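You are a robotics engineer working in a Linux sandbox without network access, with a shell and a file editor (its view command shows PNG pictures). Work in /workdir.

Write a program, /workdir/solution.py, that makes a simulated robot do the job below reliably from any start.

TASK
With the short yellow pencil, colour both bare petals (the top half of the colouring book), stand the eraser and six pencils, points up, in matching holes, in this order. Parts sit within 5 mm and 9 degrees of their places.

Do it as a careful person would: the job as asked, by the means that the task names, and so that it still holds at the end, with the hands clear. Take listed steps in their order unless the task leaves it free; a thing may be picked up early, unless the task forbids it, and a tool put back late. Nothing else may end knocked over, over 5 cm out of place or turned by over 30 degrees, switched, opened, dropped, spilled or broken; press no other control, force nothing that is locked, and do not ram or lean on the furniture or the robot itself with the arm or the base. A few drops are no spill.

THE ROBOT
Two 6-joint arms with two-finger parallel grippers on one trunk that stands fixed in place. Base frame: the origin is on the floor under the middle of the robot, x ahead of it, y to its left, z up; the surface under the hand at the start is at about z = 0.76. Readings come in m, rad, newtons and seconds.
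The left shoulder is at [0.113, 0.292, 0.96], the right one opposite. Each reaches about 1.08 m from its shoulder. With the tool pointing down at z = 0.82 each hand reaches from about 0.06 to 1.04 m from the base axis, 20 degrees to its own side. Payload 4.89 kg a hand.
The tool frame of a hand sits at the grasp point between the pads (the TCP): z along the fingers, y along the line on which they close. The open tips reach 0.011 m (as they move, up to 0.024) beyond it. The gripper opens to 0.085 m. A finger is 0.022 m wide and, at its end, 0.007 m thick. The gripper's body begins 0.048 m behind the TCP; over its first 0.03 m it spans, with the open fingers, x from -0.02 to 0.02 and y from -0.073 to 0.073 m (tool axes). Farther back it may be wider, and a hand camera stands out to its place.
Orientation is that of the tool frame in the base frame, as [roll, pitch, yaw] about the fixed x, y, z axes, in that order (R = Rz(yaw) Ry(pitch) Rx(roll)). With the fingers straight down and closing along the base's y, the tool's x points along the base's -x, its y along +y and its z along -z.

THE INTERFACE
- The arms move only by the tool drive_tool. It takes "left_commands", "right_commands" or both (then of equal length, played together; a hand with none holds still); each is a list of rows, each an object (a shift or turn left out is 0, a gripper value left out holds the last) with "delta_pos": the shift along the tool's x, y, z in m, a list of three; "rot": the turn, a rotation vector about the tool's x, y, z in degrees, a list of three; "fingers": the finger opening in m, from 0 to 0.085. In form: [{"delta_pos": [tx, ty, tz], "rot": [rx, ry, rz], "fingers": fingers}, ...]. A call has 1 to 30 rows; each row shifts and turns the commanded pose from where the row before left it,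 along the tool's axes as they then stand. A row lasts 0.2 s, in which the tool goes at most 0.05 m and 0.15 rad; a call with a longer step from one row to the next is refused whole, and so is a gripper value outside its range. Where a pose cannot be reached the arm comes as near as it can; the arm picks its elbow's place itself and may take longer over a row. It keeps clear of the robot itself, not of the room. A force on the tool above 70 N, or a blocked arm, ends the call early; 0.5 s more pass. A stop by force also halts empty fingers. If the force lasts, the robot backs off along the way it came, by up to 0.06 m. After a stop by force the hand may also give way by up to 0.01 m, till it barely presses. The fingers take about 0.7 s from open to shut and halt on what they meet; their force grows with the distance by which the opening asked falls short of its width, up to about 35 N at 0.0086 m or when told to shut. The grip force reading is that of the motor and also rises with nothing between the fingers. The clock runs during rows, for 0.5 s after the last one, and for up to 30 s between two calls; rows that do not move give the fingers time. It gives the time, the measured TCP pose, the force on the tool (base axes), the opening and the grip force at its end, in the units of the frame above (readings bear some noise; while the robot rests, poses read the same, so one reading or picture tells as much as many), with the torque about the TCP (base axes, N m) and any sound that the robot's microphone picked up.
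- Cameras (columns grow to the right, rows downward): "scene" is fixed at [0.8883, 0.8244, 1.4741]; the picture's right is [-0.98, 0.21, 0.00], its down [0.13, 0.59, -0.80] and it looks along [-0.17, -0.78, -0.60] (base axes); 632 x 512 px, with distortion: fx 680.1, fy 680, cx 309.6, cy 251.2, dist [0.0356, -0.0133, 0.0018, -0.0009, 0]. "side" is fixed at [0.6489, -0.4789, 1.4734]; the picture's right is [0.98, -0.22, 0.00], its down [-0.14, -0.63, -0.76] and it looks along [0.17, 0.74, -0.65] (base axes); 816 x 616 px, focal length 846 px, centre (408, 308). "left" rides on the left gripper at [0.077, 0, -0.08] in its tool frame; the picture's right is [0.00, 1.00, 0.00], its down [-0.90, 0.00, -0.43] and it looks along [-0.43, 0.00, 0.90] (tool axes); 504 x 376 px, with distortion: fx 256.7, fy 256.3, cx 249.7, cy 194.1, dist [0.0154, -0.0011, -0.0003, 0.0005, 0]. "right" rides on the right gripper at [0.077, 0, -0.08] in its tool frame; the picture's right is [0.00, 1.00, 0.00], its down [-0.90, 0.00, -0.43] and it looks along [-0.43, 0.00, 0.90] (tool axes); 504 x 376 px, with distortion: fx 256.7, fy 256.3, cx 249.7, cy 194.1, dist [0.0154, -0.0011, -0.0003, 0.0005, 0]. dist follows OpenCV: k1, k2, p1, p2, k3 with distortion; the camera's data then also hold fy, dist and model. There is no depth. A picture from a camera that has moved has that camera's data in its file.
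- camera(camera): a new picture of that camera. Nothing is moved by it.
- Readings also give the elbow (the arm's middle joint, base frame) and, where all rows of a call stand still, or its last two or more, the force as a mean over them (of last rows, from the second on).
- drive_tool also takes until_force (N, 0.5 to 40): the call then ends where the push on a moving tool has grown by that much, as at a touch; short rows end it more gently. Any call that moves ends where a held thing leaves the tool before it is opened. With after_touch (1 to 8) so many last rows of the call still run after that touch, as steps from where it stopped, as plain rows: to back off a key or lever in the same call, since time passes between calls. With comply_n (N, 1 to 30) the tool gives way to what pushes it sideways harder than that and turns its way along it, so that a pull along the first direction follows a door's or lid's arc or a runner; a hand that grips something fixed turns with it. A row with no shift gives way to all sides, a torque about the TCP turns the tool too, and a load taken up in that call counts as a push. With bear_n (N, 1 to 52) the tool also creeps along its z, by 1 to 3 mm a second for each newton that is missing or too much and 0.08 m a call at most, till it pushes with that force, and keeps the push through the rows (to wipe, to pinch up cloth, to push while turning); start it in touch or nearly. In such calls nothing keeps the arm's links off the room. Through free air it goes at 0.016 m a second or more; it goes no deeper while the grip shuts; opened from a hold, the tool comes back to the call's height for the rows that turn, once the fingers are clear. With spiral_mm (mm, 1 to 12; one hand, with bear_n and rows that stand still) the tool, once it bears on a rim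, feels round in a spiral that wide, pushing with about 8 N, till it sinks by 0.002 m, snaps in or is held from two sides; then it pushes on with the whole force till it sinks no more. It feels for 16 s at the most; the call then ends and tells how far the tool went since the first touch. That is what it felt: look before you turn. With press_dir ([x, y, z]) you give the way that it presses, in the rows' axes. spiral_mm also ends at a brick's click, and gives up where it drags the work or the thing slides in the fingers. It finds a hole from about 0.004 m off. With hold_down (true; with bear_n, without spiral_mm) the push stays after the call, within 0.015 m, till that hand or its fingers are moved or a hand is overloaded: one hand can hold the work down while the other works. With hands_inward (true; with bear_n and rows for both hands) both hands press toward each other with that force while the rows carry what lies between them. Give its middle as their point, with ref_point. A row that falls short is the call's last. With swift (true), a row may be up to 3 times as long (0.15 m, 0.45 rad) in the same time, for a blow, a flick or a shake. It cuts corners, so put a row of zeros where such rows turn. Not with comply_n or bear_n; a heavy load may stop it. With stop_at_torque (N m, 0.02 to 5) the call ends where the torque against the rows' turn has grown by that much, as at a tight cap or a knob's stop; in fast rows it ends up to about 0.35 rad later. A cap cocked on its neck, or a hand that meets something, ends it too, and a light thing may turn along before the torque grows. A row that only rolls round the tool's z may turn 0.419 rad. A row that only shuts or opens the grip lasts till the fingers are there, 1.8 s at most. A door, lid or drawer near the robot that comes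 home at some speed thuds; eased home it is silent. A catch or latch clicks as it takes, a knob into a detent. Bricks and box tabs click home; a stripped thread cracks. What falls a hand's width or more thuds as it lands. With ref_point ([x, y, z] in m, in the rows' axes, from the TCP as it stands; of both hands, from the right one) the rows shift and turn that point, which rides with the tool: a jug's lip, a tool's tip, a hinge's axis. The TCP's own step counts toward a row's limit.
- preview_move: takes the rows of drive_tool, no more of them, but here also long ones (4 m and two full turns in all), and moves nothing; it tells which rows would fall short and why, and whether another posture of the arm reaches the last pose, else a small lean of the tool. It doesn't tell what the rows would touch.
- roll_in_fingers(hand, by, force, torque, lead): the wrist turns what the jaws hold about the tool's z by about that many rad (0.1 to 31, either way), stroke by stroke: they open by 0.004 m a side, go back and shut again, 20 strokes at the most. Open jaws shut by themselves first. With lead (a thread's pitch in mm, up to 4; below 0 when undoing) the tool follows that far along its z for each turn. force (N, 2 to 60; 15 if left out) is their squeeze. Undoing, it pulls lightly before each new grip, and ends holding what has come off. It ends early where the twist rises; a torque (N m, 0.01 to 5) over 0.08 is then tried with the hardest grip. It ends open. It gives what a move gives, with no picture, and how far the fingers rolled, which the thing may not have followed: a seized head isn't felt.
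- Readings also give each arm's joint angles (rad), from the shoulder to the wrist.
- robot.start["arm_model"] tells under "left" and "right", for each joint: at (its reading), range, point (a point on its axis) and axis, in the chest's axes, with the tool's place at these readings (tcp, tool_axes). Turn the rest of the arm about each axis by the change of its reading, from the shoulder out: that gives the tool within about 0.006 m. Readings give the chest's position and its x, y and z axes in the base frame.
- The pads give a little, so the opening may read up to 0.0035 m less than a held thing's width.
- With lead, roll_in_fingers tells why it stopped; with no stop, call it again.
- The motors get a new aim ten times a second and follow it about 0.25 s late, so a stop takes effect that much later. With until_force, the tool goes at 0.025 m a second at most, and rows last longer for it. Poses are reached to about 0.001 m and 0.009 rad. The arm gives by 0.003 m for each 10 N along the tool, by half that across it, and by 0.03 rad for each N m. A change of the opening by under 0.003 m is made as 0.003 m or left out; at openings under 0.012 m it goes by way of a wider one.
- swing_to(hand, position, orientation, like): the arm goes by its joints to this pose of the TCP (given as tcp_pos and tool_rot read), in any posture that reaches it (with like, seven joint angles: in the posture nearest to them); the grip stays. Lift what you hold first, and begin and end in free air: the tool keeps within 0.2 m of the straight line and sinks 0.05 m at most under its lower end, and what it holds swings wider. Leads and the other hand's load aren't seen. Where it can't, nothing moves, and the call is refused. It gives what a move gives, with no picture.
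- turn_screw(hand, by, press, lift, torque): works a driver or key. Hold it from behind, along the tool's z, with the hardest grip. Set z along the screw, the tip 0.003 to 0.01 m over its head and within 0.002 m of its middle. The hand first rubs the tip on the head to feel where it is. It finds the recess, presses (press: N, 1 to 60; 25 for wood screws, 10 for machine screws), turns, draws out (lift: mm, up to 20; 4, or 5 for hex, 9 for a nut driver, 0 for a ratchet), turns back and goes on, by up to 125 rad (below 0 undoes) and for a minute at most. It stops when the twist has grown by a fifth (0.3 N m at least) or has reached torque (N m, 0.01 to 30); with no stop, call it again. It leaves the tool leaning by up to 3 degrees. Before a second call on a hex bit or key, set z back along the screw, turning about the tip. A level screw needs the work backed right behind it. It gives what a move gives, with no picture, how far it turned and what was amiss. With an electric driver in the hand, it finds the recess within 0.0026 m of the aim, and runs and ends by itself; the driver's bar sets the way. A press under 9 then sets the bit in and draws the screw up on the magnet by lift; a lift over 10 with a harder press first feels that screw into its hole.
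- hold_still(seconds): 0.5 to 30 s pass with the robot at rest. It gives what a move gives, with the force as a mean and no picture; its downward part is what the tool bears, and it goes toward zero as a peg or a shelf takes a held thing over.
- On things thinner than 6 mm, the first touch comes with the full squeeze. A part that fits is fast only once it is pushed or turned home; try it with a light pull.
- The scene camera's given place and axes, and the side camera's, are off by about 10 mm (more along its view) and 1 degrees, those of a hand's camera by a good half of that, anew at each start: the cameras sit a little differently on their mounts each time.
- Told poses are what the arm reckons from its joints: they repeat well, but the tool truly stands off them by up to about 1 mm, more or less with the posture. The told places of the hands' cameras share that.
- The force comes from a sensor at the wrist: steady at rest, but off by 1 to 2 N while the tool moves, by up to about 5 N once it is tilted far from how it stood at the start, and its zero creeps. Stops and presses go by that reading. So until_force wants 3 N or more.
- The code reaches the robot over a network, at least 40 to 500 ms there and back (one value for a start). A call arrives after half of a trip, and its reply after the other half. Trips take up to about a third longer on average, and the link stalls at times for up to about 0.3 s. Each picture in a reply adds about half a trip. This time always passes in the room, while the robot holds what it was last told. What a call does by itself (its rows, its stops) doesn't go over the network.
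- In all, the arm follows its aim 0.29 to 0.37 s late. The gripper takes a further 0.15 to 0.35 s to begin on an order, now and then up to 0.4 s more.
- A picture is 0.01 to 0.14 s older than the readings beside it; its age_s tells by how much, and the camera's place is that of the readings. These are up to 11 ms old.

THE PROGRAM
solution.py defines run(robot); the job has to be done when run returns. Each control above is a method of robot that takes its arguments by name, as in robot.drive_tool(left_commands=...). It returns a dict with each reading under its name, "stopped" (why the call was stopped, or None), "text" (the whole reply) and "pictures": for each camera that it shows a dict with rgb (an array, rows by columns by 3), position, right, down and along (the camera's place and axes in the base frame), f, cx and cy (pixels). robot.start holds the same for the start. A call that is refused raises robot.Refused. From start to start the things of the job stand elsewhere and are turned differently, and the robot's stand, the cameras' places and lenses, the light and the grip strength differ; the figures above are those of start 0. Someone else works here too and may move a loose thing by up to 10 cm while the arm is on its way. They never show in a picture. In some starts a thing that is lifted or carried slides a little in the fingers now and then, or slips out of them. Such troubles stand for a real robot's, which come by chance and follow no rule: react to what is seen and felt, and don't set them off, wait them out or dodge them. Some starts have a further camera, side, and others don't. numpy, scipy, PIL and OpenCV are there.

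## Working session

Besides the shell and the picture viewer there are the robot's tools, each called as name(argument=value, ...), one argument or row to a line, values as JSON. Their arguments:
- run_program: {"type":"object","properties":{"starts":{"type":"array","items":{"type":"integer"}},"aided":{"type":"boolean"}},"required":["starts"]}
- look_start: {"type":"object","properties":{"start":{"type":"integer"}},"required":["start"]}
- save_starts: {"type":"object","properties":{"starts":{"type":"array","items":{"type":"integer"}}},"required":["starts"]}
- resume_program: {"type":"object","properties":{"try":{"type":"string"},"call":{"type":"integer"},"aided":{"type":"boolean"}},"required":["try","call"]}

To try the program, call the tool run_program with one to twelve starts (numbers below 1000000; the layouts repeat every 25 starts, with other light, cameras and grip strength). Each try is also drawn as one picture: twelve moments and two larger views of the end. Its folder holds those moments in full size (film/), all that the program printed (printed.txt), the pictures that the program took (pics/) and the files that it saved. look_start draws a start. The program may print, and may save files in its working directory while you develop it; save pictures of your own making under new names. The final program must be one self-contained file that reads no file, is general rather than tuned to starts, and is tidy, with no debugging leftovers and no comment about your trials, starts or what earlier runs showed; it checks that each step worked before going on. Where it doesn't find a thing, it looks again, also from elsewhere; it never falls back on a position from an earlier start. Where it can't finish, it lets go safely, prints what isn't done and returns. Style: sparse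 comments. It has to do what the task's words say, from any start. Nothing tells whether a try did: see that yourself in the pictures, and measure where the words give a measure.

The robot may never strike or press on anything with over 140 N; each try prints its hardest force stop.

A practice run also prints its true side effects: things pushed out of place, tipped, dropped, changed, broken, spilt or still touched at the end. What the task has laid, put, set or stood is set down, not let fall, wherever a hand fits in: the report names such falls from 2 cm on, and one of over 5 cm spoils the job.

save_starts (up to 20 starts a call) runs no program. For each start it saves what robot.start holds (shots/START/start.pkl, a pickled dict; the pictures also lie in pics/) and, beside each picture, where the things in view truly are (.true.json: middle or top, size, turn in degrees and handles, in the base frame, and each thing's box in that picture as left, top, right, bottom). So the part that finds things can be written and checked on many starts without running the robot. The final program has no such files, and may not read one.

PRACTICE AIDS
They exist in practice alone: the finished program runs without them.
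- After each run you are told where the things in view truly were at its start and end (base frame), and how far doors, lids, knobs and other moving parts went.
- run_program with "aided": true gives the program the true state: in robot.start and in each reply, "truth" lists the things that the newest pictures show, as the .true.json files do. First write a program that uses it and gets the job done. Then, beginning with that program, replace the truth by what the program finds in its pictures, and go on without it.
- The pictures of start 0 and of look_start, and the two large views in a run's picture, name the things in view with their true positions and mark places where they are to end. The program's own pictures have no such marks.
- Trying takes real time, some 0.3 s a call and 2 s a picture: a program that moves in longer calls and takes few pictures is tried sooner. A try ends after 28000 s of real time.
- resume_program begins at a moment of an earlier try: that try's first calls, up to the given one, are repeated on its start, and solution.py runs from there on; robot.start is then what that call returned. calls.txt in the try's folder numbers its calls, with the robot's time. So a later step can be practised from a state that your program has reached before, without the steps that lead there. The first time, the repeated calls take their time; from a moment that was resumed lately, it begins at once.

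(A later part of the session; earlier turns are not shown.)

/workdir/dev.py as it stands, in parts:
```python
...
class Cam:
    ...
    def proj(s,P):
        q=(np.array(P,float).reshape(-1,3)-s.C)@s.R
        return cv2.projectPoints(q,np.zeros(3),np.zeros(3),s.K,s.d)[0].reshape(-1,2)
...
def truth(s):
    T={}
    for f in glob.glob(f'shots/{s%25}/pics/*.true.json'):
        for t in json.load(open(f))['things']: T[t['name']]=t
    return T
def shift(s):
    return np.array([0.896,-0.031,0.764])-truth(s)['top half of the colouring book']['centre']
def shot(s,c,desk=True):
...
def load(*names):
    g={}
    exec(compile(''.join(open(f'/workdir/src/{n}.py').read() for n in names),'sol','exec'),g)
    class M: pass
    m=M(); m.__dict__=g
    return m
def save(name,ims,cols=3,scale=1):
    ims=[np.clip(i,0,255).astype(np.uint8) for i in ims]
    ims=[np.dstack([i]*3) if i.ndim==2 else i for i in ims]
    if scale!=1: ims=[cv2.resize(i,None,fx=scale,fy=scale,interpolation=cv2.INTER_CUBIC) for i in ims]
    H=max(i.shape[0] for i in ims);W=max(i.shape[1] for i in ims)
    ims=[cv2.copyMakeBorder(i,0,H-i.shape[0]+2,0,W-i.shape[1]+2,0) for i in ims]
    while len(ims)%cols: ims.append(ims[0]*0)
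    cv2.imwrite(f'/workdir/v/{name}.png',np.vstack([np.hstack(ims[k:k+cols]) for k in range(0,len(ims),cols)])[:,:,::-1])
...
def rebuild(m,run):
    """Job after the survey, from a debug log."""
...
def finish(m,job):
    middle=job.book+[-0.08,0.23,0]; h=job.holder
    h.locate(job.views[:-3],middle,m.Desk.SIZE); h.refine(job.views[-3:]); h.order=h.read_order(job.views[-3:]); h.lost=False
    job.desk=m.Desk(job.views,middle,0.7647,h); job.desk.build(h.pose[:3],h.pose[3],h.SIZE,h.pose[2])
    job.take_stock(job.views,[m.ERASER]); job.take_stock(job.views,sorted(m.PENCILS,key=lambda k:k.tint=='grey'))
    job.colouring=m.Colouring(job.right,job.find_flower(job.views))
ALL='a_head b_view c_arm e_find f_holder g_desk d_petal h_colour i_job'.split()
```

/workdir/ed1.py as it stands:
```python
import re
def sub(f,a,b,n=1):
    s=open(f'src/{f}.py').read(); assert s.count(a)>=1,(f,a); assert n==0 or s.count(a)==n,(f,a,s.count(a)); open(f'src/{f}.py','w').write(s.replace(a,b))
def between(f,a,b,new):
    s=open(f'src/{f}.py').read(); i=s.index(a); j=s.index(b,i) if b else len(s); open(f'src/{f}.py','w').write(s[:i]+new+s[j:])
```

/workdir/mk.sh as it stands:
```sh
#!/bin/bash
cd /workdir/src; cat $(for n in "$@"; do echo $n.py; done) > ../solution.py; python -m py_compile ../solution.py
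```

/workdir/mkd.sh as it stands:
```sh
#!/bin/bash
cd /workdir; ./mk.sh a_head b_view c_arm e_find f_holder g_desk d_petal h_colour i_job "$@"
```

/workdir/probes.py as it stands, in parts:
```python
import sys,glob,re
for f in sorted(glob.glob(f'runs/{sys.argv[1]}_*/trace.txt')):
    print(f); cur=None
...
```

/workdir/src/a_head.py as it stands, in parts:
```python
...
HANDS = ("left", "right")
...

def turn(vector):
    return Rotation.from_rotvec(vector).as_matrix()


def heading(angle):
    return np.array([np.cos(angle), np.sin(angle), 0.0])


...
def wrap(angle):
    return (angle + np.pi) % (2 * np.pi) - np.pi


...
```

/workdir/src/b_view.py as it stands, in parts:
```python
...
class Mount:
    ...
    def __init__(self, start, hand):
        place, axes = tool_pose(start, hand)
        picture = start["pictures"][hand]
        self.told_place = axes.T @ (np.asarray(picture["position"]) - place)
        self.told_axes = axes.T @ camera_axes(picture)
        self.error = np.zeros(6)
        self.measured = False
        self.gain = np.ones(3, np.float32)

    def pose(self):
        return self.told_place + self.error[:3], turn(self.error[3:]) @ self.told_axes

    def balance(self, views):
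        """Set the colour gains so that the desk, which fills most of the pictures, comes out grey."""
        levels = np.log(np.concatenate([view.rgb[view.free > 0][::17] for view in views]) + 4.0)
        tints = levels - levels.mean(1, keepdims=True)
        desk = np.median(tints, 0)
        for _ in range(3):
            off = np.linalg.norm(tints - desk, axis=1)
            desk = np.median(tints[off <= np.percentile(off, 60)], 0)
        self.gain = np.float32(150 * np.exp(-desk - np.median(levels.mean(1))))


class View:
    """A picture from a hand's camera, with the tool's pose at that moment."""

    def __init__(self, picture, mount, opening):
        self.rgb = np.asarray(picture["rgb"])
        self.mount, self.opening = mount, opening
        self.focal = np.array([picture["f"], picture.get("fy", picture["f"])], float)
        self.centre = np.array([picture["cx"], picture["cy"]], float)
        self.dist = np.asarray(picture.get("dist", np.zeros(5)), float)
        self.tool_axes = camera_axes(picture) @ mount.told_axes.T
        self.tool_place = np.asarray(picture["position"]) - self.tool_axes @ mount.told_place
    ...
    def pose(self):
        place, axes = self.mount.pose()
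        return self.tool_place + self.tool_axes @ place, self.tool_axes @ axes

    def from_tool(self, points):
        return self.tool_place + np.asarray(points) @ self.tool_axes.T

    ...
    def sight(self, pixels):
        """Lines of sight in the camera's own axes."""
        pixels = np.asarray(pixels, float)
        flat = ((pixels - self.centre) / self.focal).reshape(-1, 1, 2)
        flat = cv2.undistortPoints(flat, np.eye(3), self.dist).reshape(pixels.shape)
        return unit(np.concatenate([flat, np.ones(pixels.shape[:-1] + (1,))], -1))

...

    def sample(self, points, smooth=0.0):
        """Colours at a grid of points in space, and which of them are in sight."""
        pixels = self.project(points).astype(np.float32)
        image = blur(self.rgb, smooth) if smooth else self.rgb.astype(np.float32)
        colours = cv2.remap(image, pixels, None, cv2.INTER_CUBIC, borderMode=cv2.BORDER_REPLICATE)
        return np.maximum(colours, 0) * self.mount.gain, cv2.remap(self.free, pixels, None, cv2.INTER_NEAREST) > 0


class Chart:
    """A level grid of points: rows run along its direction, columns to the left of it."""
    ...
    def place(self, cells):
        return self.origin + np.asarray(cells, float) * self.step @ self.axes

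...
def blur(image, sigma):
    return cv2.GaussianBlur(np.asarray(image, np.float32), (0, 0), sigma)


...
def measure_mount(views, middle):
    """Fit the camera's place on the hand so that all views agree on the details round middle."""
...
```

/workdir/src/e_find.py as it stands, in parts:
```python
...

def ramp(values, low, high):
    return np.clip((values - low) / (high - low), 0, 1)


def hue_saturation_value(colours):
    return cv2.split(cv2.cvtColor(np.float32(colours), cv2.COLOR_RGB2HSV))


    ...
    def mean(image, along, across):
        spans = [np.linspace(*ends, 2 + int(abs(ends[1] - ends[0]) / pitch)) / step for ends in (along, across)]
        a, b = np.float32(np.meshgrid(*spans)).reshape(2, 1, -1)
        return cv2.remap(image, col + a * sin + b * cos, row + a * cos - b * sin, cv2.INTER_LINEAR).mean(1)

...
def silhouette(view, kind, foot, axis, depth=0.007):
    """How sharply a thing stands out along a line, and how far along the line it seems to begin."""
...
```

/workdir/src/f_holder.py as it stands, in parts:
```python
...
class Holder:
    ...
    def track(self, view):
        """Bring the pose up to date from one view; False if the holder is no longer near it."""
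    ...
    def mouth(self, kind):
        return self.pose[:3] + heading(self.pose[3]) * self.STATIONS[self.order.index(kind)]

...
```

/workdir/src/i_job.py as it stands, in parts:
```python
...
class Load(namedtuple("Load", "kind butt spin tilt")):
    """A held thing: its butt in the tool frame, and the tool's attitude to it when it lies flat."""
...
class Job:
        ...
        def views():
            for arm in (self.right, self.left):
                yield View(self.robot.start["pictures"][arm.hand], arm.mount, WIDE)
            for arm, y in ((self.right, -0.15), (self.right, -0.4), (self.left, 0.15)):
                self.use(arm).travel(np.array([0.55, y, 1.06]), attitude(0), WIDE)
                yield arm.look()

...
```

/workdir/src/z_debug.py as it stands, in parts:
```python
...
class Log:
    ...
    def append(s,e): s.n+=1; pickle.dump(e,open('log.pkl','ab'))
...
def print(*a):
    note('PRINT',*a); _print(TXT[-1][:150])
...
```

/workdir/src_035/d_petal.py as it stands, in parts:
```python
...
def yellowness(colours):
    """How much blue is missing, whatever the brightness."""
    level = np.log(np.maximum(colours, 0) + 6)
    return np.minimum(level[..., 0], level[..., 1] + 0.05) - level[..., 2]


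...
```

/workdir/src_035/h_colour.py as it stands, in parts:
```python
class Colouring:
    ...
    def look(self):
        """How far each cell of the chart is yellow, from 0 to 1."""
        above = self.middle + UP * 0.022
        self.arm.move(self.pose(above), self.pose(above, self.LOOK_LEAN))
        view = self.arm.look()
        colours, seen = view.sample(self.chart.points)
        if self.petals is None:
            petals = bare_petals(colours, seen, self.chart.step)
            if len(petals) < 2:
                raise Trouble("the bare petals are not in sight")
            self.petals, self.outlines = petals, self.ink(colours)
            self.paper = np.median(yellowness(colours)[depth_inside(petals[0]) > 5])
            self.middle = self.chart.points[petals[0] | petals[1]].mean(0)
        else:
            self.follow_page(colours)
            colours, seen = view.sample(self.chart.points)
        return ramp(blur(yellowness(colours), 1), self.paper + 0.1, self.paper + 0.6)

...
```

```bash
cd /workdir && cat > over.py <<'EOF'
"""Offline checks under over-exposure: real pictures of start 115, and brightened pictures of logged runs."""
from dev import *
import sys, copy
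from multiprocessing import Pool
def real115(m):
    st=pickle.load(open('shots/115/start.pkl','rb'))
    class R: start=st; Refused=KeyError
    job=m.Job(R()); arms=dict(zip(m.HANDS,job.arms))
    fs=[f for f in sorted(glob.glob('runs/039_start115/pics/*.png')) if not f.split('/')[-1].startswith('000')][:30]
    pics=[(f.split('_')[-1][:-4],dict(json.load(open(f[:-4]+'.json')),rgb=cv2.imread(f)[:,:,::-1].copy())) for f in fs]
    job.views=[m.View(p,arms[h].mount,0.085) for h,p in pics]; job.book=np.array([0.866,-0.131,0.76])
    return job,{t['name']:t for t in sum([json.load(open(f))['things'] for f in glob.glob('shots/115/pics/*.true.json')],[])}
def bright(m,run,hand,level):
    job=rebuild(m,run); L=job.log; arms=dict(zip(m.HANDS,job.arms))
    f=level/np.percentile(job.robot.start['pictures'][hand]['rgb'][:260].mean(-1),70) if level else 1
    def view(k):
        p=L[k][3]
        if L[k][1]==hand and f>1: p=dict(p,rgb=np.uint8(np.clip(p['rgb']*f,0,255)))
        return m.View(p,arms[L[k][1]].mount,L[k][4])
    job.view=view; job.views=[view(k) for k,e in enumerate(L) if e[0]=='view' and e[2].startswith('survey')]
    return job
def calibrate(m,job):
    out=[]
    for a in job.arms:
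        own=[v for v in job.views[:-3] if v.mount is a.mount]; e0=a.mount.error.copy(); a.mount.error=np.zeros(6)
        a.mount.balance(own); miss,pts=m.measure_mount(own,job.book); a.page=0.7647
        out.append('%s miss %.2f n%d d%.1fmm'%(a.hand[0],miss,len(pts),1000*np.abs((a.mount.error-e0)[:3]+0).max()))
    return out
if __name__=='__main__':
    m=load(*ALL); job,T=real115(m); print(calibrate(m,job),[a.mount.gain for a in job.arms])
    for name in ('yellow pencil','orange pencil','red pencil','blue pencil','green pencil','eraser','cover'):
        if name=='cover': P=np.array([[0.86,-0.09,0.7647],[0.862,-0.09,0.7647]])
        else:
            t=[v for k,v in T.items() if name in k][0]; P=np.array(t['centre'])+np.outer([-0.012,-0.008,-0.004,0],m.heading(np.radians(t['yaw'])))+[0,0,0.003]
        row=[]
        for a in job.arms:
            c=[v.sample(P[None]) for v in job.views if v.mount is a.mount]; c=np.concatenate([x[s] for x,s in c])
            if len(c): med=np.median(c,0); h,s,_=m.hue_saturation_value(med[None,None]); row.append('%s raw %s hue %.0f sat %.2f'%(a.hand[0],(med/a.mount.gain).round(),h[0,0],s[0,0]))
        print(name,*row,sep=' | ')
EOF
python over.py
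```

```text
['l miss 0.26 n24 d8.9mm', 'r miss 0.18 n53 d11.7mm'] [array([0.5806, 0.5806, 0.5806], dtype=float32), array([0.8385, 0.8342, 0.8656], dtype=float32)]
yellow pencil | l raw [255. 254. 110.] hue 60 sat 0.57 | r raw [193. 171.  60.] hue 50 sat 0.68
orange pencil | l raw [251. 178.  95.] hue 32 sat 0.62 | r raw [211. 120.  52.] hue 25 sat 0.75
red pencil | l raw [254. 115. 105.] hue 4 sat 0.59 | r raw [157.  45.  40.] hue 2 sat 0.74
blue pencil | l raw [106. 160. 251.] hue 218 sat 0.58 | r raw [ 65.  89. 155.] hue 225 sat 0.59
green pencil | l raw [139. 236. 144.] hue 123 sat 0.41 | r raw [ 49. 120.  55.] hue 127 sat 0.59
eraser | l raw [121. 192. 249.] hue 207 sat 0.51 | r raw [ 65. 110. 151.] hue 211 sat 0.58
cover | l raw [255. 184. 240.] hue 313 sat 0.28 | r raw [201.  97. 132.] hue 337 sat 0.52
```

```bash
cd /workdir && cp -r src src_039 && cat > ed65.py <<'EOF'
from ed1 import *
sub('b_view','''        self.gain = np.ones(3, np.float32)
''','''        self.gain, self.glare = np.ones(3, np.float32), 0.0
''')
between('b_view','    def balance(self, views):','\n\nclass View:','''    def balance(self, views):
        """Set the colour gains so that the desk, which fills most of the pictures, comes out grey."""
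        pixels = np.concatenate([view.rgb[view.free > 0][::17] for view in views])
        levels, clipped = np.log(pixels + 4.0), pixels.max(1) > 250
        tints = levels - levels.mean(1, keepdims=True)
        desk, tints = np.median(tints, 0), tints[~clipped]
        for _ in range(4):
            off = np.linalg.norm(tints - desk, axis=1)
            desk = np.median(tints[off <= np.percentile(off, 60 - 45 * clipped.mean())], 0)
        self.gain = np.float32(150 * np.exp(-desk - np.median(levels.mean(1))))
        self.glare = 0.4 * float(clipped.mean())

    def restore(self, colours):
        """Give over-exposed colours back some of their strongest channel, which keeps their hue."""
        red, blue = ramp(colours[..., 0], 235, 252), ramp(colours[..., 2], 235, 252)
        boost = self.glare * ramp(np.ptp(colours, axis=-1, keepdims=True), 15, 60)
        return colours * (1 + boost * np.stack([red, 0 * red, blue * (1 - red)], -1))
''')
sub('b_view','def sample(self, points, smooth=0.0):','def sample(self, points, smooth=0.0, restore=True):')
sub('b_view','''        colours = cv2.remap(image, pixels, None, cv2.INTER_CUBIC, borderMode=cv2.BORDER_REPLICATE)
        return np.maximum(colours, 0) * self.mount.gain, cv2''','''        colours = np.maximum(cv2.remap(image, pixels, None, cv2.INTER_CUBIC, borderMode=cv2.BORDER_REPLICATE), 0)
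        colours = self.mount.restore(colours) if restore else colours
        return colours * self.mount.gain, cv2''')
sub('h_colour','view.sample(self.chart.points)','view.sample(self.chart.points, restore=False)',2)
sub('e_find','''def ramp(values, low, high):
    return np.clip((values - low) / (high - low), 0, 1)


''','')
sub('a_head','''def turn(vector):''','''def ramp(values, low, high):
    return np.clip((values - low) / (high - low), 0, 1)


def turn(vector):''')
EOF
python ed65.py && python over.py && cat > over2.py <<'EOF'
from over import *
cv2.setNumThreads(1)
def stage(m,run,hand,level):
    job=bright(m,run,hand,level); R={}; g0={a.hand:a.mount.gain/a.mount.gain.mean() for a in job.arms}; e0={a.hand:a.mount.error.copy() for a in job.arms}
    try: R['cal']=calibrate(m,job)[m.HANDS.index(hand)]
    except m.Trouble as t: R['cal']=str(t)
    for a in job.arms: a.mount.error=e0[a.hand]; a.mount.balance([v for v in job.views[:-3] if v.mount is a.mount])
    a=job.arms[m.HANDS.index(hand)]; R['wb']=np.abs(a.mount.gain/a.mount.gain.mean()-g0[hand]).max(); R['glare']=a.mount.glare
    try: finish(m,job)
    except m.Trouble as t: R['err']=str(t); return R
    R['holder']=job.holder.pose.copy(); R['order']=[k.tint for k in job.holder.order]; R['lying']={k.tint:t for k,t in job.desk.lying.items()}; R['flower']=job.colouring.middle
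    K={k.tint:k for k in [m.ERASER]+m.PENCILS}; R['sights']={}; R['ins']={}; job.desk.lying={}
    for k,e in enumerate(job.log):
        if e[0]!='view' or e[1]!=hand: continue
        last=e[2].split('/')[-1].split()
        if last and last[0]=='pick':
            v=job.view(k); kind=K[last[1]]; eye,ax=v.pose(); near=np.r_[v.tool_place[:2],0.763]
            job.desk.lying={}; R['sights'][k]=(last[1],job.sight(kind,v,near) and job.desk.lying[kind])
        if last and last[0] in('insert','upend') and e[6]:
            v=job.view(k); kind=K[last[1]]; ld=m.Load(kind,*e[6][1:]); p0=job.holder.pose.copy(); job.holder.lost=False
            tr=last[0]=='upend' or job.holder.track(v); p=job.holder.pose.copy(); job.holder.pose=p0
            R['ins'][k]=(last[1],tr,p,m.silhouette(v,kind,v.from_tool(ld.butt),v.tool_axes@ld.axis,kind.width if e[4]<kind.thickness else kind.thickness))
        if last and last[0]=='review':
            v=job.view(k); job.holder.lost=False; R['review']=(job.holder.track(v),min(m.silhouette(v,kd,job.holder.mouth(kd),m.UP)[0] for kd in K.values()))
    return R
def one(arg):
    run,hand,level=arg; m=load(*ALL); A,B=stage(m,run,hand,0),stage(m,run,hand,level)
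    s=f"{run[4:]} {B['cal']} wb {A['wb']:.2f}/{B['wb']:.2f} gl {B['glare']:.2f} "
    if 'err' in B: return s+B['err']
    s+='H %.1f '%(1000*np.abs(A['holder']-B['holder'])[:3].max())+('' if A['order']==B['order'] else 'ORDER ')+'fl %.0f '%(1000*np.linalg.norm(A['flower']-B['flower']))
    def diff(a,b):
        if not a: return '+' if b else ''
        if not b: return 'lost'
        d,y=1000*np.linalg.norm(a.place-b.place),abs(m.wrap(a.yaw-b.yaw))
        return 'flip' if y>2 else '%.0fmm'%d if d>2 or y>0.08 else ''
    s+='stock['+' '.join(k+':'+d for k in A['lying'] if (d:=diff(A['lying'][k],B['lying'].get(k))))+'] '
    s+='sight%d['%len(A['sights'])+' '.join('%s%d:%s'%(n,k,d) for k,(n,t) in A['sights'].items() if (d:=diff(t,B['sights'][k][1])))+'] '
    s+='ins['+' '.join('%s%d:%s'%(n,k,d) for k,(n,tr,p,si) in A['ins'].items() for b in [B['ins'][k]] if (d:='track' if not b[1] else 'H' if np.abs(b[2]-p)[:2].max()>0.0006 else 'sil%.2f/%.1f'%(b[3][0],1000*b[3][1]) if b[3][0]>0.25 and abs(b[3][1]-0.002*(n=='sleeve'))>0.004 else ''))+'] '
    return s+('rev %s %.2f'%B['review'] if 'review' in B else '')
if __name__=='__main__':
    runs=sorted(r.split('/')[-1] for r in glob.glob('runs/035_*')+glob.glob('runs/029_start[67][157]'))
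    with Pool(4) as p:
        for s in p.imap(one,[(r,sys.argv[1],int(sys.argv[2])) for r in runs]): print(s,flush=True)
EOF
nproc; export OMP_NUM_THREADS=1 OPENBLAS_NUM_THREADS=1; timeout 560 python over2.py left 285
```

```text
['l miss 0.26 n24 d8.9mm', 'r miss 0.18 n53 d11.7mm'] [array([0.5727, 0.5733, 0.5964], dtype=float32), array([0.8385, 0.8341, 0.8656], dtype=float32)]
yellow pencil | l raw [333. 254. 110.] hue 38 sat 0.66 | r raw [193. 171.  60.] hue 50 sat 0.68
orange pencil | l raw [320. 178.  95.] hue 22 sat 0.69 | r raw [211. 120.  52.] hue 25 sat 0.75
red pencil | l raw [329. 115. 105.] hue 2 sat 0.67 | r raw [157.  45.  40.] hue 2 sat 0.74
blue pencil | l raw [106. 160. 321.] hue 226 sat 0.68 | r raw [ 65.  89. 155.] hue 225 sat 0.59
green pencil | l raw [139. 236. 144.] hue 127 sat 0.41 | r raw [ 49. 120.  55.] hue 127 sat 0.59
eraser | l raw [121. 192. 312.] hue 219 sat 0.63 | r raw [ 65. 110. 151.] hue 211 sat 0.58
cover | l raw [332. 184. 240.] hue 333 sat 0.45 | r raw [201.  97. 132.] hue 337 sat 0.52
2multiprocessing.pool.RemoteTraceback: 
"""
Traceback (most recent call last):
  File "/workdir/over2.py", line 27, in one
    run,hand,level=arg; m=load(*ALL); A,B=stage(m,run,hand,0),stage(m,run,hand,level)
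                                          ~~~~~^^^^^^^^^^^^^^
  File "/workdir/over2.py", line 20, in stage
    v=job.view(k); kind=K[last[1]]; ld=m.Load(kind,*e[6][1:]); p0=job.holder.pose.copy(); job.holder.lost=False
                                       ~~~~~~^^^^^^^^^^^^^^^^
TypeError: Load.__new__() missing 1 required positional argument: 'tilt'
"""

The above exception was the direct cause of the following exception:

Traceback (most recent call last):
  File "/workdir/over2.py", line 43, in <module>
    for s in p.imap(one,[(r,sys.argv[1],int(sys.argv[2])) for r in runs]): print(s,flush=True)
             ~~~~~~^^^^^^^^^^^^^^^^^^^^^^^^^^^^^^^^^^^^^^^^^^^^^^^^^^^^^^
TypeError: Load.__new__() missing 1 required positional argument: 'tilt'
```

```bash
cd /workdir && sed -i 's/self.glare = 0.4 \*/self.glare = 0.3 */' src/b_view.py && sed -i "s/in('insert','upend') and e\[6\]:/in('insert','upend') and e[6] and len(e[6])==4:/; s/Pool(4)/Pool(2)/" over2.py && export OMP_NUM_THREADS=1 OPENBLAS_NUM_THREADS=1 && (python over2.py left 285 > o_left.txt 2>&1; python over2.py right 285 > o_right.txt 2>&1; cat o_left.txt o_right.txt)
```

```text
Still running in the background as job /tmp/bash_jobs.1000/1e4e2afb4475 (pid 11699).
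```

```bash
cd /workdir && cut -c1-260 o_left.txt; echo; cut -c1-260 o_right.txt
```

```text
start61 l miss 0.18 n67 d0.1mm wb 0.00/0.00 gl 0.07 H 0.1 fl 0 stock[] sight14[] ins[] rev True 0.58
start65 l miss 0.14 n63 d0.1mm wb 0.00/0.01 gl 0.09 H 0.0 fl 0 stock[] sight16[] ins[] rev True 0.21
start67 l miss 0.19 n62 d0.1mm wb 0.00/0.00 gl 0.11 H 0.1 fl 1 stock[] sight15[] ins[] rev True 0.95
start71 l miss 0.20 n56 d0.1mm wb 0.00/0.00 gl 0.20 H 0.0 fl 1 stock[grey:419mm] sight16[] ins[] rev True 0.79
start77 l miss 0.20 n65 d0.1mm wb 0.00/0.01 gl 0.10 H 0.1 fl 0 stock[] sight18[] ins[] rev True 0.88
start100 l miss 0.20 n47 d0.0mm wb 0.00/0.00 gl 0.15 H 0.0 fl 0 stock[] sight15[] ins[] rev True 0.82
start101 l miss 0.26 n57 d0.1mm wb 0.00/0.00 gl 0.12 H 0.0 fl 0 stock[] sight14[] ins[] rev True 0.95
start102 l miss 0.27 n35 d0.1mm wb 0.00/0.05 gl 0.24 H 0.2 fl 4 stock[] sight15[sleeve52:lost] ins[] rev True 0.69
start103 l miss 0.26 n55 d0.1mm wb 0.00/0.01 gl 0.17 H 0.3 fl 1 stock[grey:199mm] sight14[] ins[sleeve51:sil1.42/-24.0] rev True 0.86
start105 l miss 0.18 n70 d0.0mm wb 0.00/0.00 gl 0.09 H 0.1 fl 0 stock[] sight14[] ins[] rev True 0.38
start56 l miss 0.22 n51 d0.1mm wb 0.00/0.00 gl 0.18 H 0.0 fl 1 stock[] sight27[] ins[] rev True 0.75
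start79 l miss 0.26 n37 d0.2mm wb 0.00/0.02 gl 0.24 H 0.1 fl 2 stock[] sight16[sleeve49:3mm] ins[] rev True 0.69
start84 l miss 0.18 n73 d0.1mm wb 0.00/0.01 gl 0.08 H 0.1 fl 0 stock[] sight16[] ins[] rev True 0.48

start61 r miss 0.21 n33 d0.4mm wb 0.00/0.01 gl 0.24 H 0.0 fl 0 stock[] sight4[] ins[] 
start65 r miss 0.17 n58 d0.2mm wb 0.00/0.00 gl 0.21 H 0.0 fl 0 stock[] sight2[] ins[] 
start67 r miss 0.23 n50 d0.2mm wb 0.00/0.00 gl 0.20 H 0.0 fl 2 stock[] sight1[] ins[] 
start71 r miss 0.22 n41 d0.2mm wb 0.00/0.00 gl 0.22 H 0.1 fl 0 stock[yellow:2mm] sight2[] ins[] 
start77 r miss 0.16 n45 d0.1mm wb 0.00/0.00 gl 0.12 H 0.0 fl 0 stock[] sight1[] ins[] 
start100 r miss 0.25 n36 d0.4mm wb 0.00/0.02 gl 0.24 H 0.0 fl 1 stock[] sight2[] ins[] 
start101 r miss 0.25 n41 d0.3mm wb 0.00/0.00 gl 0.21 H 0.0 fl 1 stock[] sight2[] ins[] 
start102 r miss 0.25 n39 d0.3mm wb 0.00/0.00 gl 0.18 H 0.0 fl 0 stock[] sight1[] ins[] 
start103 r miss 0.20 n35 d0.1mm wb 0.00/0.01 gl 0.21 H 0.0 fl 1 stock[] sight1[] ins[] 
start105 r miss 0.15 n69 d0.1mm wb 0.00/0.00 gl 0.18 H 0.0 fl 0 stock[] sight1[] ins[] 
start56 r miss 0.26 n53 d0.4mm wb 0.00/0.00 gl 0.21 H 0.0 fl 1 stock[] sight1[] ins[] 
start79 r miss 0.21 n30 d0.7mm wb 0.00/0.01 gl 0.23 H 0.0 fl 1 stock[] sight1[] ins[] 
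start84 r miss 0.14 n59 d0.0mm wb 0.00/0.00 gl 0.10 H 0.0 fl 0 stock[] sight3[] ins[] 
```

```bash
cd /workdir && cat > petals.py <<'EOF'
"""Last close picture of the flower in each try of a run, laid flat -> v/a.png"""
from dev import *
import sys
m=load(*ALL); ims=[]
for d in sorted(glob.glob(f'runs/{sys.argv[1]}_*'),key=lambda d:int(d.split('start')[1])):
    s=int(d.split('start')[1]); F=np.array(truth(s)['top half of the colouring book']['centre'])+[0.046,-0.037,0]; F[2]=0.7647
    last=None
    for f in sorted(glob.glob(d+'/pics/*_right.json'),key=lambda f:int(f.split('/')[-1].split('_')[0])):
        p=json.load(open(f))
        if np.linalg.norm(np.array(p['position'])-F)<0.19: last=dict(p,rgb=cv2.imread(f[:-5]+'.png')[:,:,::-1].copy())
    if last is None: continue
    cam=Cam(last)
    def flat(F,size,step):
        ch=m.Chart(F,(size,size),step); uv=cam.proj(ch.points.reshape(-1,3)).reshape(*ch.shape,2).astype(np.float32)
        return ch,cv2.remap(last['rgb'],uv,None,cv2.INTER_CUBIC)
    ch,im=flat(F,0.1,0.0005); y=m.blur(m.ramp(m.yellowness(np.float32(im))-np.median(m.yellowness(np.float32(im))),0.15,0.35),18); F=ch.place(np.unravel_index(y.argmax(),y.shape))
    im=flat(F,0.054,0.00018)[1][::-1,::-1].copy(); cv2.putText(im,str(s),(4,18),0,0.6,(0,0,255),2); ims.append(im)
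save('a',ims,5)
EOF
grep -h find_flower runs/035_start100/trace.txt; python petals.py 039; ./mkd.sh z_debug
```

```text
t112   find_flower -> [ 0.9518 -0.048   0.764 ] 
```

View /workdir/v/a.png

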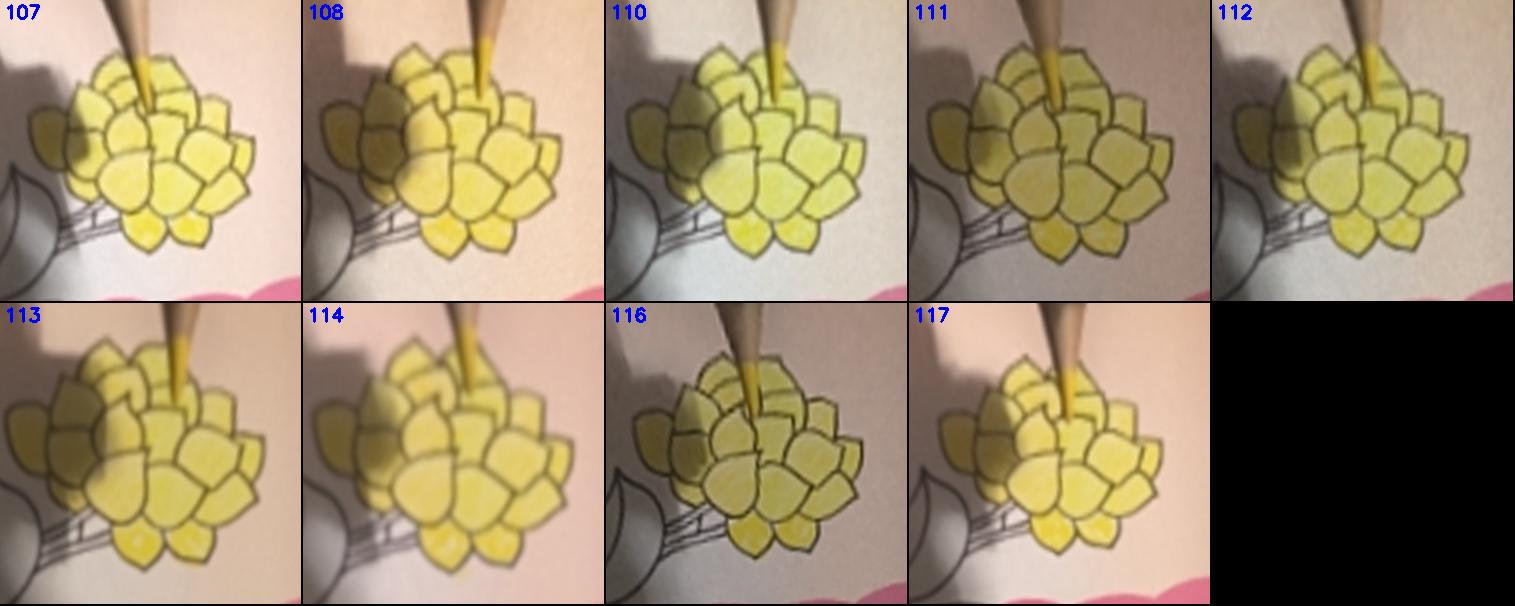

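run_program(
  starts=[115,32,1057,1019,1005,1050],
)

```text
start 115: the program ran to its end; ended at 1474 s after 686 calls; force stops 0; side effects: none; picture: runs/044_start115/film.png
truly, at the start (base frame, m): short yellow pencil middle [0.786, 0.005, 0.767], turned -106.0 degrees; top half of the colouring book middle [0.896, -0.131, 0.764], turned to -0.0 degrees (shut 0.0, open 178.0); white eraser middle [0.904, 0.145, 0.766], turned 105.0 degrees; short red pencil middle [0.678, 0.117, 0.763], turned -16.0 degrees; short green pencil middle [0.678, -0.009, 0.763], turned 34.0 degrees; short blue pencil middle [0.798, 0.121, 0.763], turned 9.0 degrees; short grey pencil middle [0.826, 0.164, 0.763], turned 9.0 degrees; worn orange pencil middle [0.904, 0.053, 0.763], turned 62.0 degrees; pearl hair pin middle [0.793, -0.352, 0.763], turned -20.0 degrees; pearl hair pin middle [0.882, -0.261, 0.763], turned -90.0 degrees; sharpener switch middle [0.842, -0.472, 0.87], slid to 0.0 (shut 0.0, open 0.016); electric pencil sharpener middle [0.815, -0.48, 0.812], turned -90.0 degrees; white fabric blossom middle [0.892, -0.331, 0.769], turned -90.0 degrees; red fabric rose middle [0.932, -0.289, 0.783], turned -90.0 degrees; colouring book middle [0.894, -0.114, 0.761], turned -90.0 degrees; shavings drawer middle [0.797, -0.48, 0.784], slid to 0.0 (shut 0.0, open 0.042)
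truly, at the end (base frame, m): short yellow pencil middle [1.012, 0.146, 0.814], turned -4.0 degrees; top half of the colouring book middle [0.897, -0.131, 0.764], turned to -0.0 degrees (shut 0.0, open 178.0); white eraser middle [1.012, 0.023, 0.801], turned -95.0 degrees; short red pencil middle [1.012, 0.126, 0.814], turned 74.0 degrees; short green pencil middle [1.012, 0.106, 0.814], turned 81.0 degrees; short blue pencil middle [1.012, 0.087, 0.814], turned 99.0 degrees; short grey pencil middle [1.012, 0.066, 0.814], turned 93.0 degrees; worn orange pencil middle [1.012, 0.046, 0.808], turned 165.0 degrees; shavings drawer middle [0.797, -0.48, 0.784], slid to 0.0 (shut 0.0, open 0.042); electric pencil sharpener middle [0.815, -0.48, 0.812], turned -90.0 degrees; sharpener switch middle [0.842, -0.472, 0.87], slid to 0.0 (shut 0.0, open 0.016); rubber stamp middle [0.81, 0.49, 0.798], turned -82.0 degrees
truly, parts that move: top half of the colouring book turns from 0 (shut) to 178 (open) degrees: -0 at the start, -0 to -0 on the way, -0 at the end; sharpener switch slides from 0 (shut) to 16 (open) mm: 0 at the start, 0 to 0 on the way, 0 at the end; shavings drawer slides from 0 (shut) to 42 (open) mm: 0 at the start, 0 to 0 on the way, 0 at the end; pencil tin lid turns from 0 (shut) to 112 (open) degrees: -0 at the start, -0 to -0 on the way, -0 at the end; ink pad lid turns from 0 (shut) to 112 (open) degrees: -0 at the start, -0 to -0 on the way, -0 at the end
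t232 PRINT colour: the yellow pencil slipped from the fingers
t259 PRINT colour: missed the yellow pencil
t1474 PRINT Done.

start 32: the program ran to its end; ended at 1204 s after 632 calls; force stops 0; side effects: none; picture: runs/044_start32/film.png
truly, at the start (base frame, m): short yellow pencil middle [0.738, 0.028, 0.768], turned -40.0 degrees; top half of the colouring book middle [0.746, -0.031, 0.764], turned to -0.0 degrees (shut 0.0, open 178.0); white eraser middle [0.806, 0.197, 0.766], turned 99.0 degrees; short red pencil middle [0.744, 0.16, 0.763], turned -82.0 degrees; short green pencil middle [0.67, 0.17, 0.763], turned -8.0 degrees; short blue pencil middle [0.573, 0.233, 0.763], turned -68.0 degrees; short grey pencil middle [0.671, 0.226, 0.763], turned 8.0 degrees; worn orange pencil middle [0.577, 0.127, 0.763], turned 120.0 degrees; sharpener switch middle [0.692, -0.372, 0.87], slid to 0.0 (shut 0.0, open 0.016); pencil tin lid middle [0.673, 0.39, 0.778], turned to -0.0 degrees (shut 0.0, open 112.0); pearl hair pin middle [0.732, -0.161, 0.763], turned -90.0 degrees; pearl hair pin middle [0.643, -0.252, 0.763], turned -20.0 degrees; blue pencil tin middle [0.675, 0.39, 0.768], turned -90.0 degrees; red fabric rose middle [0.782, -0.189, 0.783], turned -90.0 degrees; white fabric blossom middle [0.742, -0.231, 0.769], turned -90.0 degrees; electric pencil sharpener middle [0.665, -0.38, 0.812], turned -90.0 degrees
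truly, at the end (base frame, m): short yellow pencil middle [0.862, 0.246, 0.814], turned 55.0 degrees; top half of the colouring book middle [0.747, -0.031, 0.764], turned to -0.0 degrees (shut 0.0, open 178.0); white eraser middle [0.862, 0.122, 0.801], turned -81.0 degrees; short red pencil middle [0.861, 0.226, 0.814], turned 84.0 degrees; short green pencil middle [0.861, 0.206, 0.814], turned 74.0 degrees; short blue pencil middle [0.862, 0.186, 0.814], turned 84.0 degrees; short grey pencil middle [0.862, 0.166, 0.814], turned 79.0 degrees; worn orange pencil middle [0.862, 0.146, 0.808], turned 143.0 degrees; rubber stamp middle [0.66, 0.59, 0.798], turned -82.0 degrees; sharpener switch middle [0.692, -0.372, 0.87], slid to 0.0 (shut 0.0, open 0.016); electric pencil sharpener middle [0.665, -0.38, 0.812], turned -90.0 degrees; shavings drawer middle [0.647, -0.38, 0.784], slid to 0.0 (shut 0.0, open 0.042); pencil tin lid middle [0.673, 0.39, 0.778], turned to -0.0 degrees (shut 0.0, open 112.0); blue pencil tin middle [0.675, 0.39, 0.768], turned -90.0 degrees; plywood plaque middle [0.66, -0.695, 0.762], turned -84.0 degrees; pearl hair pin middle [0.643, -0.252, 0.763], turned -20.0 degrees
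truly, parts that move: top half of the colouring book turns from 0 (shut) to 178 (open) degrees: -0 at the start, -0 to -0 on the way, -0 at the end; sharpener switch slides from 0 (shut) to 16 (open) mm: 0 at the start, 0 to 0 on the way, 0 at the end; pencil tin lid turns from 0 (shut) to 112 (open) degrees: -0 at the start, -0 to -0 on the way, -0 at the end; shavings drawer slides from 0 (shut) to 42 (open) mm: 0 at the start, 0 to 0 on the way, 0 at the end; ink pad lid turns from 0 (shut) to 112 (open) degrees: -0 at the start, -0 to -0 on the way, -0 at the end
t1204 PRINT Done.

start 1057: the program ran to its end; ended at 1261 s after 696 calls; force stops 0; side effects: none; picture: runs/044_start1057/film.png
truly, at the start (base frame, m): short yellow pencil middle [0.738, 0.028, 0.768], turned -40.0 degrees; top half of the colouring book middle [0.746, -0.031, 0.764], turned to -0.0 degrees (shut 0.0, open 178.0); white eraser middle [0.806, 0.197, 0.766], turned 99.0 degrees; short red pencil middle [0.744, 0.16, 0.763], turned -82.0 degrees; short green pencil middle [0.67, 0.17, 0.763], turned -8.0 degrees; short blue pencil middle [0.573, 0.233, 0.763], turned -68.0 degrees; short grey pencil middle [0.671, 0.226, 0.763], turned 8.0 degrees; worn orange pencil middle [0.577, 0.127, 0.763], turned 120.0 degrees; pencil tin lid middle [0.673, 0.39, 0.778], turned to -0.0 degrees (shut 0.0, open 112.0); blue pencil tin middle [0.675, 0.39, 0.768], turned -90.0 degrees; rubber stamp middle [0.66, 0.59, 0.798], turned -82.0 degrees; pearl hair pin middle [0.643, -0.252, 0.763], turned -20.0 degrees; pearl hair pin middle [0.732, -0.161, 0.763], turned -90.0 degrees; sharpener switch middle [0.692, -0.372, 0.87], slid to 0.0 (shut 0.0, open 0.016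); red fabric rose middle [0.782, -0.189, 0.783], turned -90.0 degrees; white fabric blossom middle [0.742, -0.231, 0.769], turned -90.0 degrees
truly, at the end (base frame, m): short yellow pencil middle [0.862, 0.246, 0.814], turned -4.0 degrees; top half of the colouring book middle [0.746, -0.032, 0.764], turned to -0.0 degrees (shut 0.0, open 178.0); white eraser middle [0.863, 0.122, 0.801], turned -67.0 degrees; short red pencil middle [0.862, 0.227, 0.814], turned 36.0 degrees; short green pencil middle [0.862, 0.206, 0.814], turned 90.0 degrees; short blue pencil middle [0.862, 0.187, 0.814], turned 94.0 degrees; short grey pencil middle [0.862, 0.166, 0.814], turned 64.0 degrees; worn orange pencil middle [0.862, 0.146, 0.808], turned 179.0 degrees; rubber stamp middle [0.66, 0.59, 0.798], turned -82.0 degrees; sharpener switch middle [0.692, -0.372, 0.87], slid to 0.0 (shut 0.0, open 0.016); electric pencil sharpener middle [0.665, -0.38, 0.812], turned -90.0 degrees; shavings drawer middle [0.647, -0.38, 0.784], slid to 0.0 (shut 0.0, open 0.042); pencil tin lid middle [0.673, 0.39, 0.778], turned to -0.0 degrees (shut 0.0, open 112.0); blue pencil tin middle [0.675, 0.39, 0.768], turned -90.0 degrees; plywood plaque middle [0.66, -0.695, 0.762], turned -84.0 degrees; pearl hair pin middle [0.643, -0.252, 0.763], turned -20.0 degrees
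truly, parts that move: top half of the colouring book turns from 0 (shut) to 178 (open) degrees: -0 at the start, -0 to -0 on the way, -0 at the end; pencil tin lid turns from 0 (shut) to 112 (open) degrees: -0 at the start, -0 to -0 on the way, -0 at the end; sharpener switch slides from 0 (shut) to 16 (open) mm: 0 at the start, 0 to 0 on the way, 0 at the end; shavings drawer slides from 0 (shut) to 42 (open) mm: 0 at the start, 0 to 0 on the way, 0 at the end; ink pad lid turns from 0 (shut) to 112 (open) degrees: -0 at the start, -0 to -0 on the way, -0 at the end
t1157 PRINT stow: the yellow pencil slipped from the fingers
t1260 PRINT Done.

start 1019: the program ran to its end; ended at 1059 s after 646 calls; force stops 0; side effects: none; picture: runs/044_start1019/film.png
truly, at the start (base frame, m): short yellow pencil middle [0.747, 0.15, 0.763], turned -148.0 degrees; top half of the colouring book middle [0.811, -0.03, 0.764], turned to -0.0 degrees (shut 0.0, open 178.0); white eraser middle [0.83, 0.178, 0.766], turned -90.0 degrees; short red pencil middle [0.738, 0.192, 0.763], turned -6.0 degrees; short green pencil middle [0.666, 0.057, 0.765], turned 50.0 degrees; short blue pencil middle [0.633, 0.28, 0.763], turned -75.0 degrees; short grey pencil middle [0.735, 0.252, 0.763], turned -37.0 degrees; worn orange pencil middle [0.695, 0.137, 0.763], turned 32.0 degrees; pencil tin lid middle [0.723, 0.39, 0.778], turned to -0.0 degrees (shut 0.0, open 112.0); blue pencil tin middle [0.725, 0.39, 0.768], turned -90.0 degrees; rubber stamp middle [0.71, 0.59, 0.798], turned -82.0 degrees; pearl hair pin middle [0.693, -0.252, 0.763], turned -20.0 degrees; pearl hair pin middle [0.782, -0.161, 0.763], turned -90.0 degrees; pencil shaving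 middle [0.876, 0.315, 0.767], turned 120.0 degrees; sharpener switch middle [0.742, -0.372, 0.87], slid to 0.0 (shut 0.0, open 0.016); pencil shaving middle [0.885, 0.334, 0.767], turned 50.0 degrees
truly, at the end (base frame, m): short yellow pencil middle [0.912, 0.246, 0.814], turned -4.0 degrees; top half of the colouring book middle [0.813, -0.032, 0.764], turned to -0.0 degrees (shut 0.0, open 178.0); white eraser middle [0.912, 0.122, 0.801], turned -80.0 degrees; short red pencil middle [0.912, 0.226, 0.814], turned 72.0 degrees; short green pencil middle [0.912, 0.206, 0.814], turned 90.0 degrees; short blue pencil middle [0.912, 0.186, 0.814], turned 79.0 degrees; short grey pencil middle [0.912, 0.166, 0.814], turned 82.0 degrees; worn orange pencil middle [0.913, 0.146, 0.808], turned 139.0 degrees; rubber stamp middle [0.71, 0.59, 0.798], turned -82.0 degrees; electric pencil sharpener middle [0.715, -0.38, 0.812], turned -90.0 degrees; sharpener switch middle [0.742, -0.372, 0.87], slid to 0.0 (shut 0.0, open 0.016); shavings drawer middle [0.697, -0.38, 0.784], slid to 0.0 (shut 0.0, open 0.042); pencil tin lid middle [0.723, 0.39, 0.778], turned to -0.0 degrees (shut 0.0, open 112.0); plywood plaque middle [0.71, -0.695, 0.762], turned -84.0 degrees; blue pencil tin middle [0.725, 0.39, 0.768], turned -90.0 degrees; pearl hair pin middle [0.693, -0.252, 0.763], turned -20.0 degrees
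truly, parts that move: top half of the colouring book turns from 0 (shut) to 178 (open) degrees: -0 at the start, -0 to -0 on the way, -0 at the end; pencil tin lid turns from 0 (shut) to 112 (open) degrees: -0 at the start, -0 to -0 on the way, -0 at the end; sharpener switch slides from 0 (shut) to 16 (open) mm: 0 at the start, 0 to 0 on the way, 0 at the end; shavings drawer slides from 0 (shut) to 42 (open) mm: 0 at the start, 0 to 0 on the way, 0 at the end; ink pad lid turns from 0 (shut) to 112 (open) degrees: -0 at the start, -0 to -0 on the way, -0 at the end
t1059 PRINT Done.

start 1005: the program ran to its end; ended at 1479 s after 859 calls; force stops 0; side effects: none; picture: runs/044_start1005/film.png
truly, at the start (base frame, m): short yellow pencil middle [0.675, -0.051, 0.763], turned -75.0 degrees; top half of the colouring book middle [0.846, -0.081, 0.764], turned to -0.0 degrees (shut 0.0, open 178.0); white eraser middle [0.67, 0.105, 0.766], turned -95.0 degrees; short red pencil middle [0.75, 0.121, 0.763], turned -7.0 degrees; short green pencil middle [0.869, 0.103, 0.763], turned 150.0 degrees; short blue pencil middle [0.787, 0.186, 0.763], turned -173.0 degrees; short grey pencil middle [0.678, 0.2, 0.763], turned 152.0 degrees; worn orange pencil middle [0.749, 0.071, 0.763], turned 6.0 degrees; sharpener switch middle [0.792, -0.422, 0.87], slid to 0.0 (shut 0.0, open 0.016); pencil tin lid middle [0.773, 0.34, 0.778], turned to -0.0 degrees (shut 0.0, open 112.0); pearl hair pin middle [0.743, -0.302, 0.763], turned -20.0 degrees; electric pencil sharpener middle [0.765, -0.43, 0.812], turned -90.0 degrees; blue pencil tin middle [0.775, 0.34, 0.768], turned -90.0 degrees; rubber stamp middle [0.76, 0.54, 0.798], turned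 -82.0 degrees; pearl hair pin middle [0.832, -0.211, 0.763], turned -90.0 degrees; shavings drawer middle [0.747, -0.43, 0.784], slid to 0.0 (shut 0.0, open 0.042)
truly, at the end (base frame, m): short yellow pencil middle [0.962, 0.196, 0.814], turned 115.0 degrees; top half of the colouring book middle [0.846, -0.081, 0.764], turned to -0.0 degrees (shut 0.0, open 178.0); white eraser middle [0.964, 0.074, 0.801], turned -63.0 degrees; short red pencil middle [0.962, 0.176, 0.814], turned 50.0 degrees; short green pencil middle [0.962, 0.156, 0.814], turned 81.0 degrees; short blue pencil middle [0.962, 0.136, 0.814], turned 43.0 degrees; short grey pencil middle [0.963, 0.116, 0.814], turned 89.0 degrees; worn orange pencil middle [0.962, 0.096, 0.808], turned 151.0 degrees; rubber stamp middle [0.76, 0.54, 0.798], turned -82.0 degrees; shavings drawer middle [0.747, -0.43, 0.784], slid to 0.0 (shut 0.0, open 0.042); electric pencil sharpener middle [0.765, -0.43, 0.812], turned -90.0 degrees; sharpener switch middle [0.792, -0.422, 0.87], slid to 0.0 (shut 0.0, open 0.016); pearl hair pin middle [0.743, -0.302, 0.763], turned -20.0 degrees
truly, parts that move: top half of the colouring book turns from 0 (shut) to 178 (open) degrees: -0 at the start, -0 to -0 on the way, -0 at the end; sharpener switch slides from 0 (shut) to 16 (open) mm: 0 at the start, 0 to 0 on the way, 0 at the end; pencil tin lid turns from 0 (shut) to 112 (open) degrees: -0 at the start, -0 to -0 on the way, -0 at the end; shavings drawer slides from 0 (shut) to 42 (open) mm: 0 at the start, 0 to 0 on the way, 0 at the end; ink pad lid turns from 0 (shut) to 112 (open) degrees: -0 at the start, -0 to -0 on the way, -0 at the end
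t157 PRINT colour: the yellow pencil slipped from the fingers
t244 PRINT colour: the yellow pencil slipped from the fingers
t612 PRINT stow: the eraser slipped from the fingers
t633 PRINT stow: missed the eraser
t660 PRINT stow: the eraser slipped from the fingers
t927 PRINT stow: the blue pencil slipped from the fingers
t1120 PRINT stow: the blue pencil did not go into its hole
t1386 PRINT stow: the yellow pencil slipped from the fingers
t1479 PRINT Done.

start 1050: the program ran to its end; ended at 1217 s after 707 calls; force stops 0; side effects: none; picture: runs/044_start1050/film.png
truly, at the start (base frame, m): short yellow pencil middle [0.868, 0.254, 0.763], turned 178.0 degrees; top half of the colouring book middle [0.896, -0.031, 0.764], turned to -0.0 degrees (shut 0.0, open 178.0); white eraser middle [0.926, 0.188, 0.766], turned -119.0 degrees; short red pencil middle [0.775, 0.155, 0.763], turned -15.0 degrees; short green pencil middle [0.906, 0.133, 0.763], turned -179.0 degrees; short blue pencil middle [0.835, 0.213, 0.763], turned -6.0 degrees; short grey pencil middle [0.665, 0.207, 0.763], turned -112.0 degrees; worn orange pencil middle [0.733, 0.116, 0.763], turned 4.0 degrees; pencil tin lid middle [0.823, 0.39, 0.778], turned to -0.0 degrees (shut 0.0, open 112.0); blue pencil tin middle [0.825, 0.39, 0.768], turned -90.0 degrees; rubber stamp middle [0.81, 0.59, 0.798], turned -82.0 degrees
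truly, at the end (base frame, m): short yellow pencil middle [1.011, 0.246, 0.814], turned 115.0 degrees; top half of the colouring book middle [0.896, -0.032, 0.764], turned to -0.0 degrees (shut 0.0, open 178.0); white eraser middle [1.013, 0.122, 0.801], turned -71.0 degrees; short red pencil middle [1.012, 0.226, 0.814], turned 136.0 degrees; short green pencil middle [1.012, 0.206, 0.814], turned 160.0 degrees; short blue pencil middle [1.012, 0.186, 0.814], turned 72.0 degrees; short grey pencil middle [1.012, 0.166, 0.814], turned 89.0 degrees; worn orange pencil middle [1.012, 0.146, 0.808], turned 150.0 degrees; rubber stamp middle [0.81, 0.59, 0.798], turned -82.0 degrees
truly, parts that move: top half of the colouring book turns from 0 (shut) to 178 (open) degrees: -0 at the start, -0 to -0 on the way, -0 at the end; pencil tin lid turns from 0 (shut) to 112 (open) degrees: -0 at the start, -0 to -0 on the way, -0 at the end; sharpener switch slides from 0 (shut) to 16 (open) mm: 0 at the start, 0 to 0 on the way, 0 at the end; shavings drawer slides from 0 (shut) to 42 (open) mm: 0 at the start, 0 to 0 on the way, 0 at the end; ink pad lid turns from 0 (shut) to 112 (open) degrees: -0 at the start, -0 to -0 on the way, -0 at the end
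t200 PRINT colour: the pencil has shifted in the fingers
t806 PRINT stow: the grey pencil slipped from the fingers
t1120 PRINT stow: the yellow pencil slipped from the fingers
t1217 PRINT Done.
```

```bash
cd /workdir && python petals.py 044 && for s in 115 1005 1050; do echo == $s; grep -E "gaps" runs/044_start$s/trace.txt | sed -E 's/ +/ /g' | cut -c1-34 | tr '\n' ';'; echo; grep -E "> (insert|review)" runs/044_start$s/trace.txt | awk '{printf "%s ",$1}'; echo; done; grep -h measure_mount runs/044_*/trace.txt | sed -E 's/.*-> //' | cut -c1-16 | tr '\n' ' '
```

```text
== 115
t359 gaps [1.0, 1.0] [ 0.0292 -0. ;t407 gaps [0.733, 1.0] [ 0.0287 -0;t518 gaps [0.735, 0.066] [0.027 0.;t629 gaps [0.028, 0.08] [0.0267 0.;t654 gaps [0.025, 0.0] [0.0266 0.0;
t781 t928 t1027 t1126 t1227 t1329 t1436 t1460 
== 1005
t336 gaps [1.0, 1.0] [ 0.0292 -0. ;t370 gaps [0.833, 1.0] [ 0.0291 -0;t440 gaps [0.832, 0.25] [0.0286 0.;t532 gaps [0.023, 0.287] [0.0287 0;t568 gaps [0.02, 0.031] [0.0286 0.;
t706 t793 t882 t964 t1166 t1256 t1341 t1451 t1469 
== 1050
t191 gaps [1.0, 1.0] [ 0.0292 -0. ;t262 gaps [1.0, 1.0] [ 0.0292 -0. ;t297 gaps [0.783, 1.0] [ 0.0286 -0;t375 gaps [0.786, 0.15] [ 0.0301 -;t463 gaps [0.198, 0.167] [ 0.0301 ;t498 gaps [0.014, 0.139] [ 0.0303 ;t522 gaps [0.012, 0.002] [ 0.0304 ;
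t633 t715 t805 t826 t908 t997 t1079 t1188 t1207 
(0.1307,#) (10,  (0.1476,#) (17,  (0.1206,#) (10,  (0.1247,#) (17,  (0.1464,#) (10,  (0.1324,#) (17,  (0.1704,#) (10,  (0.1558,#) (17,  (0.1377,#) (10,  (0.2803,#) (17,  (0.1594,#) (10,  (0.1279,#) (17,  
```

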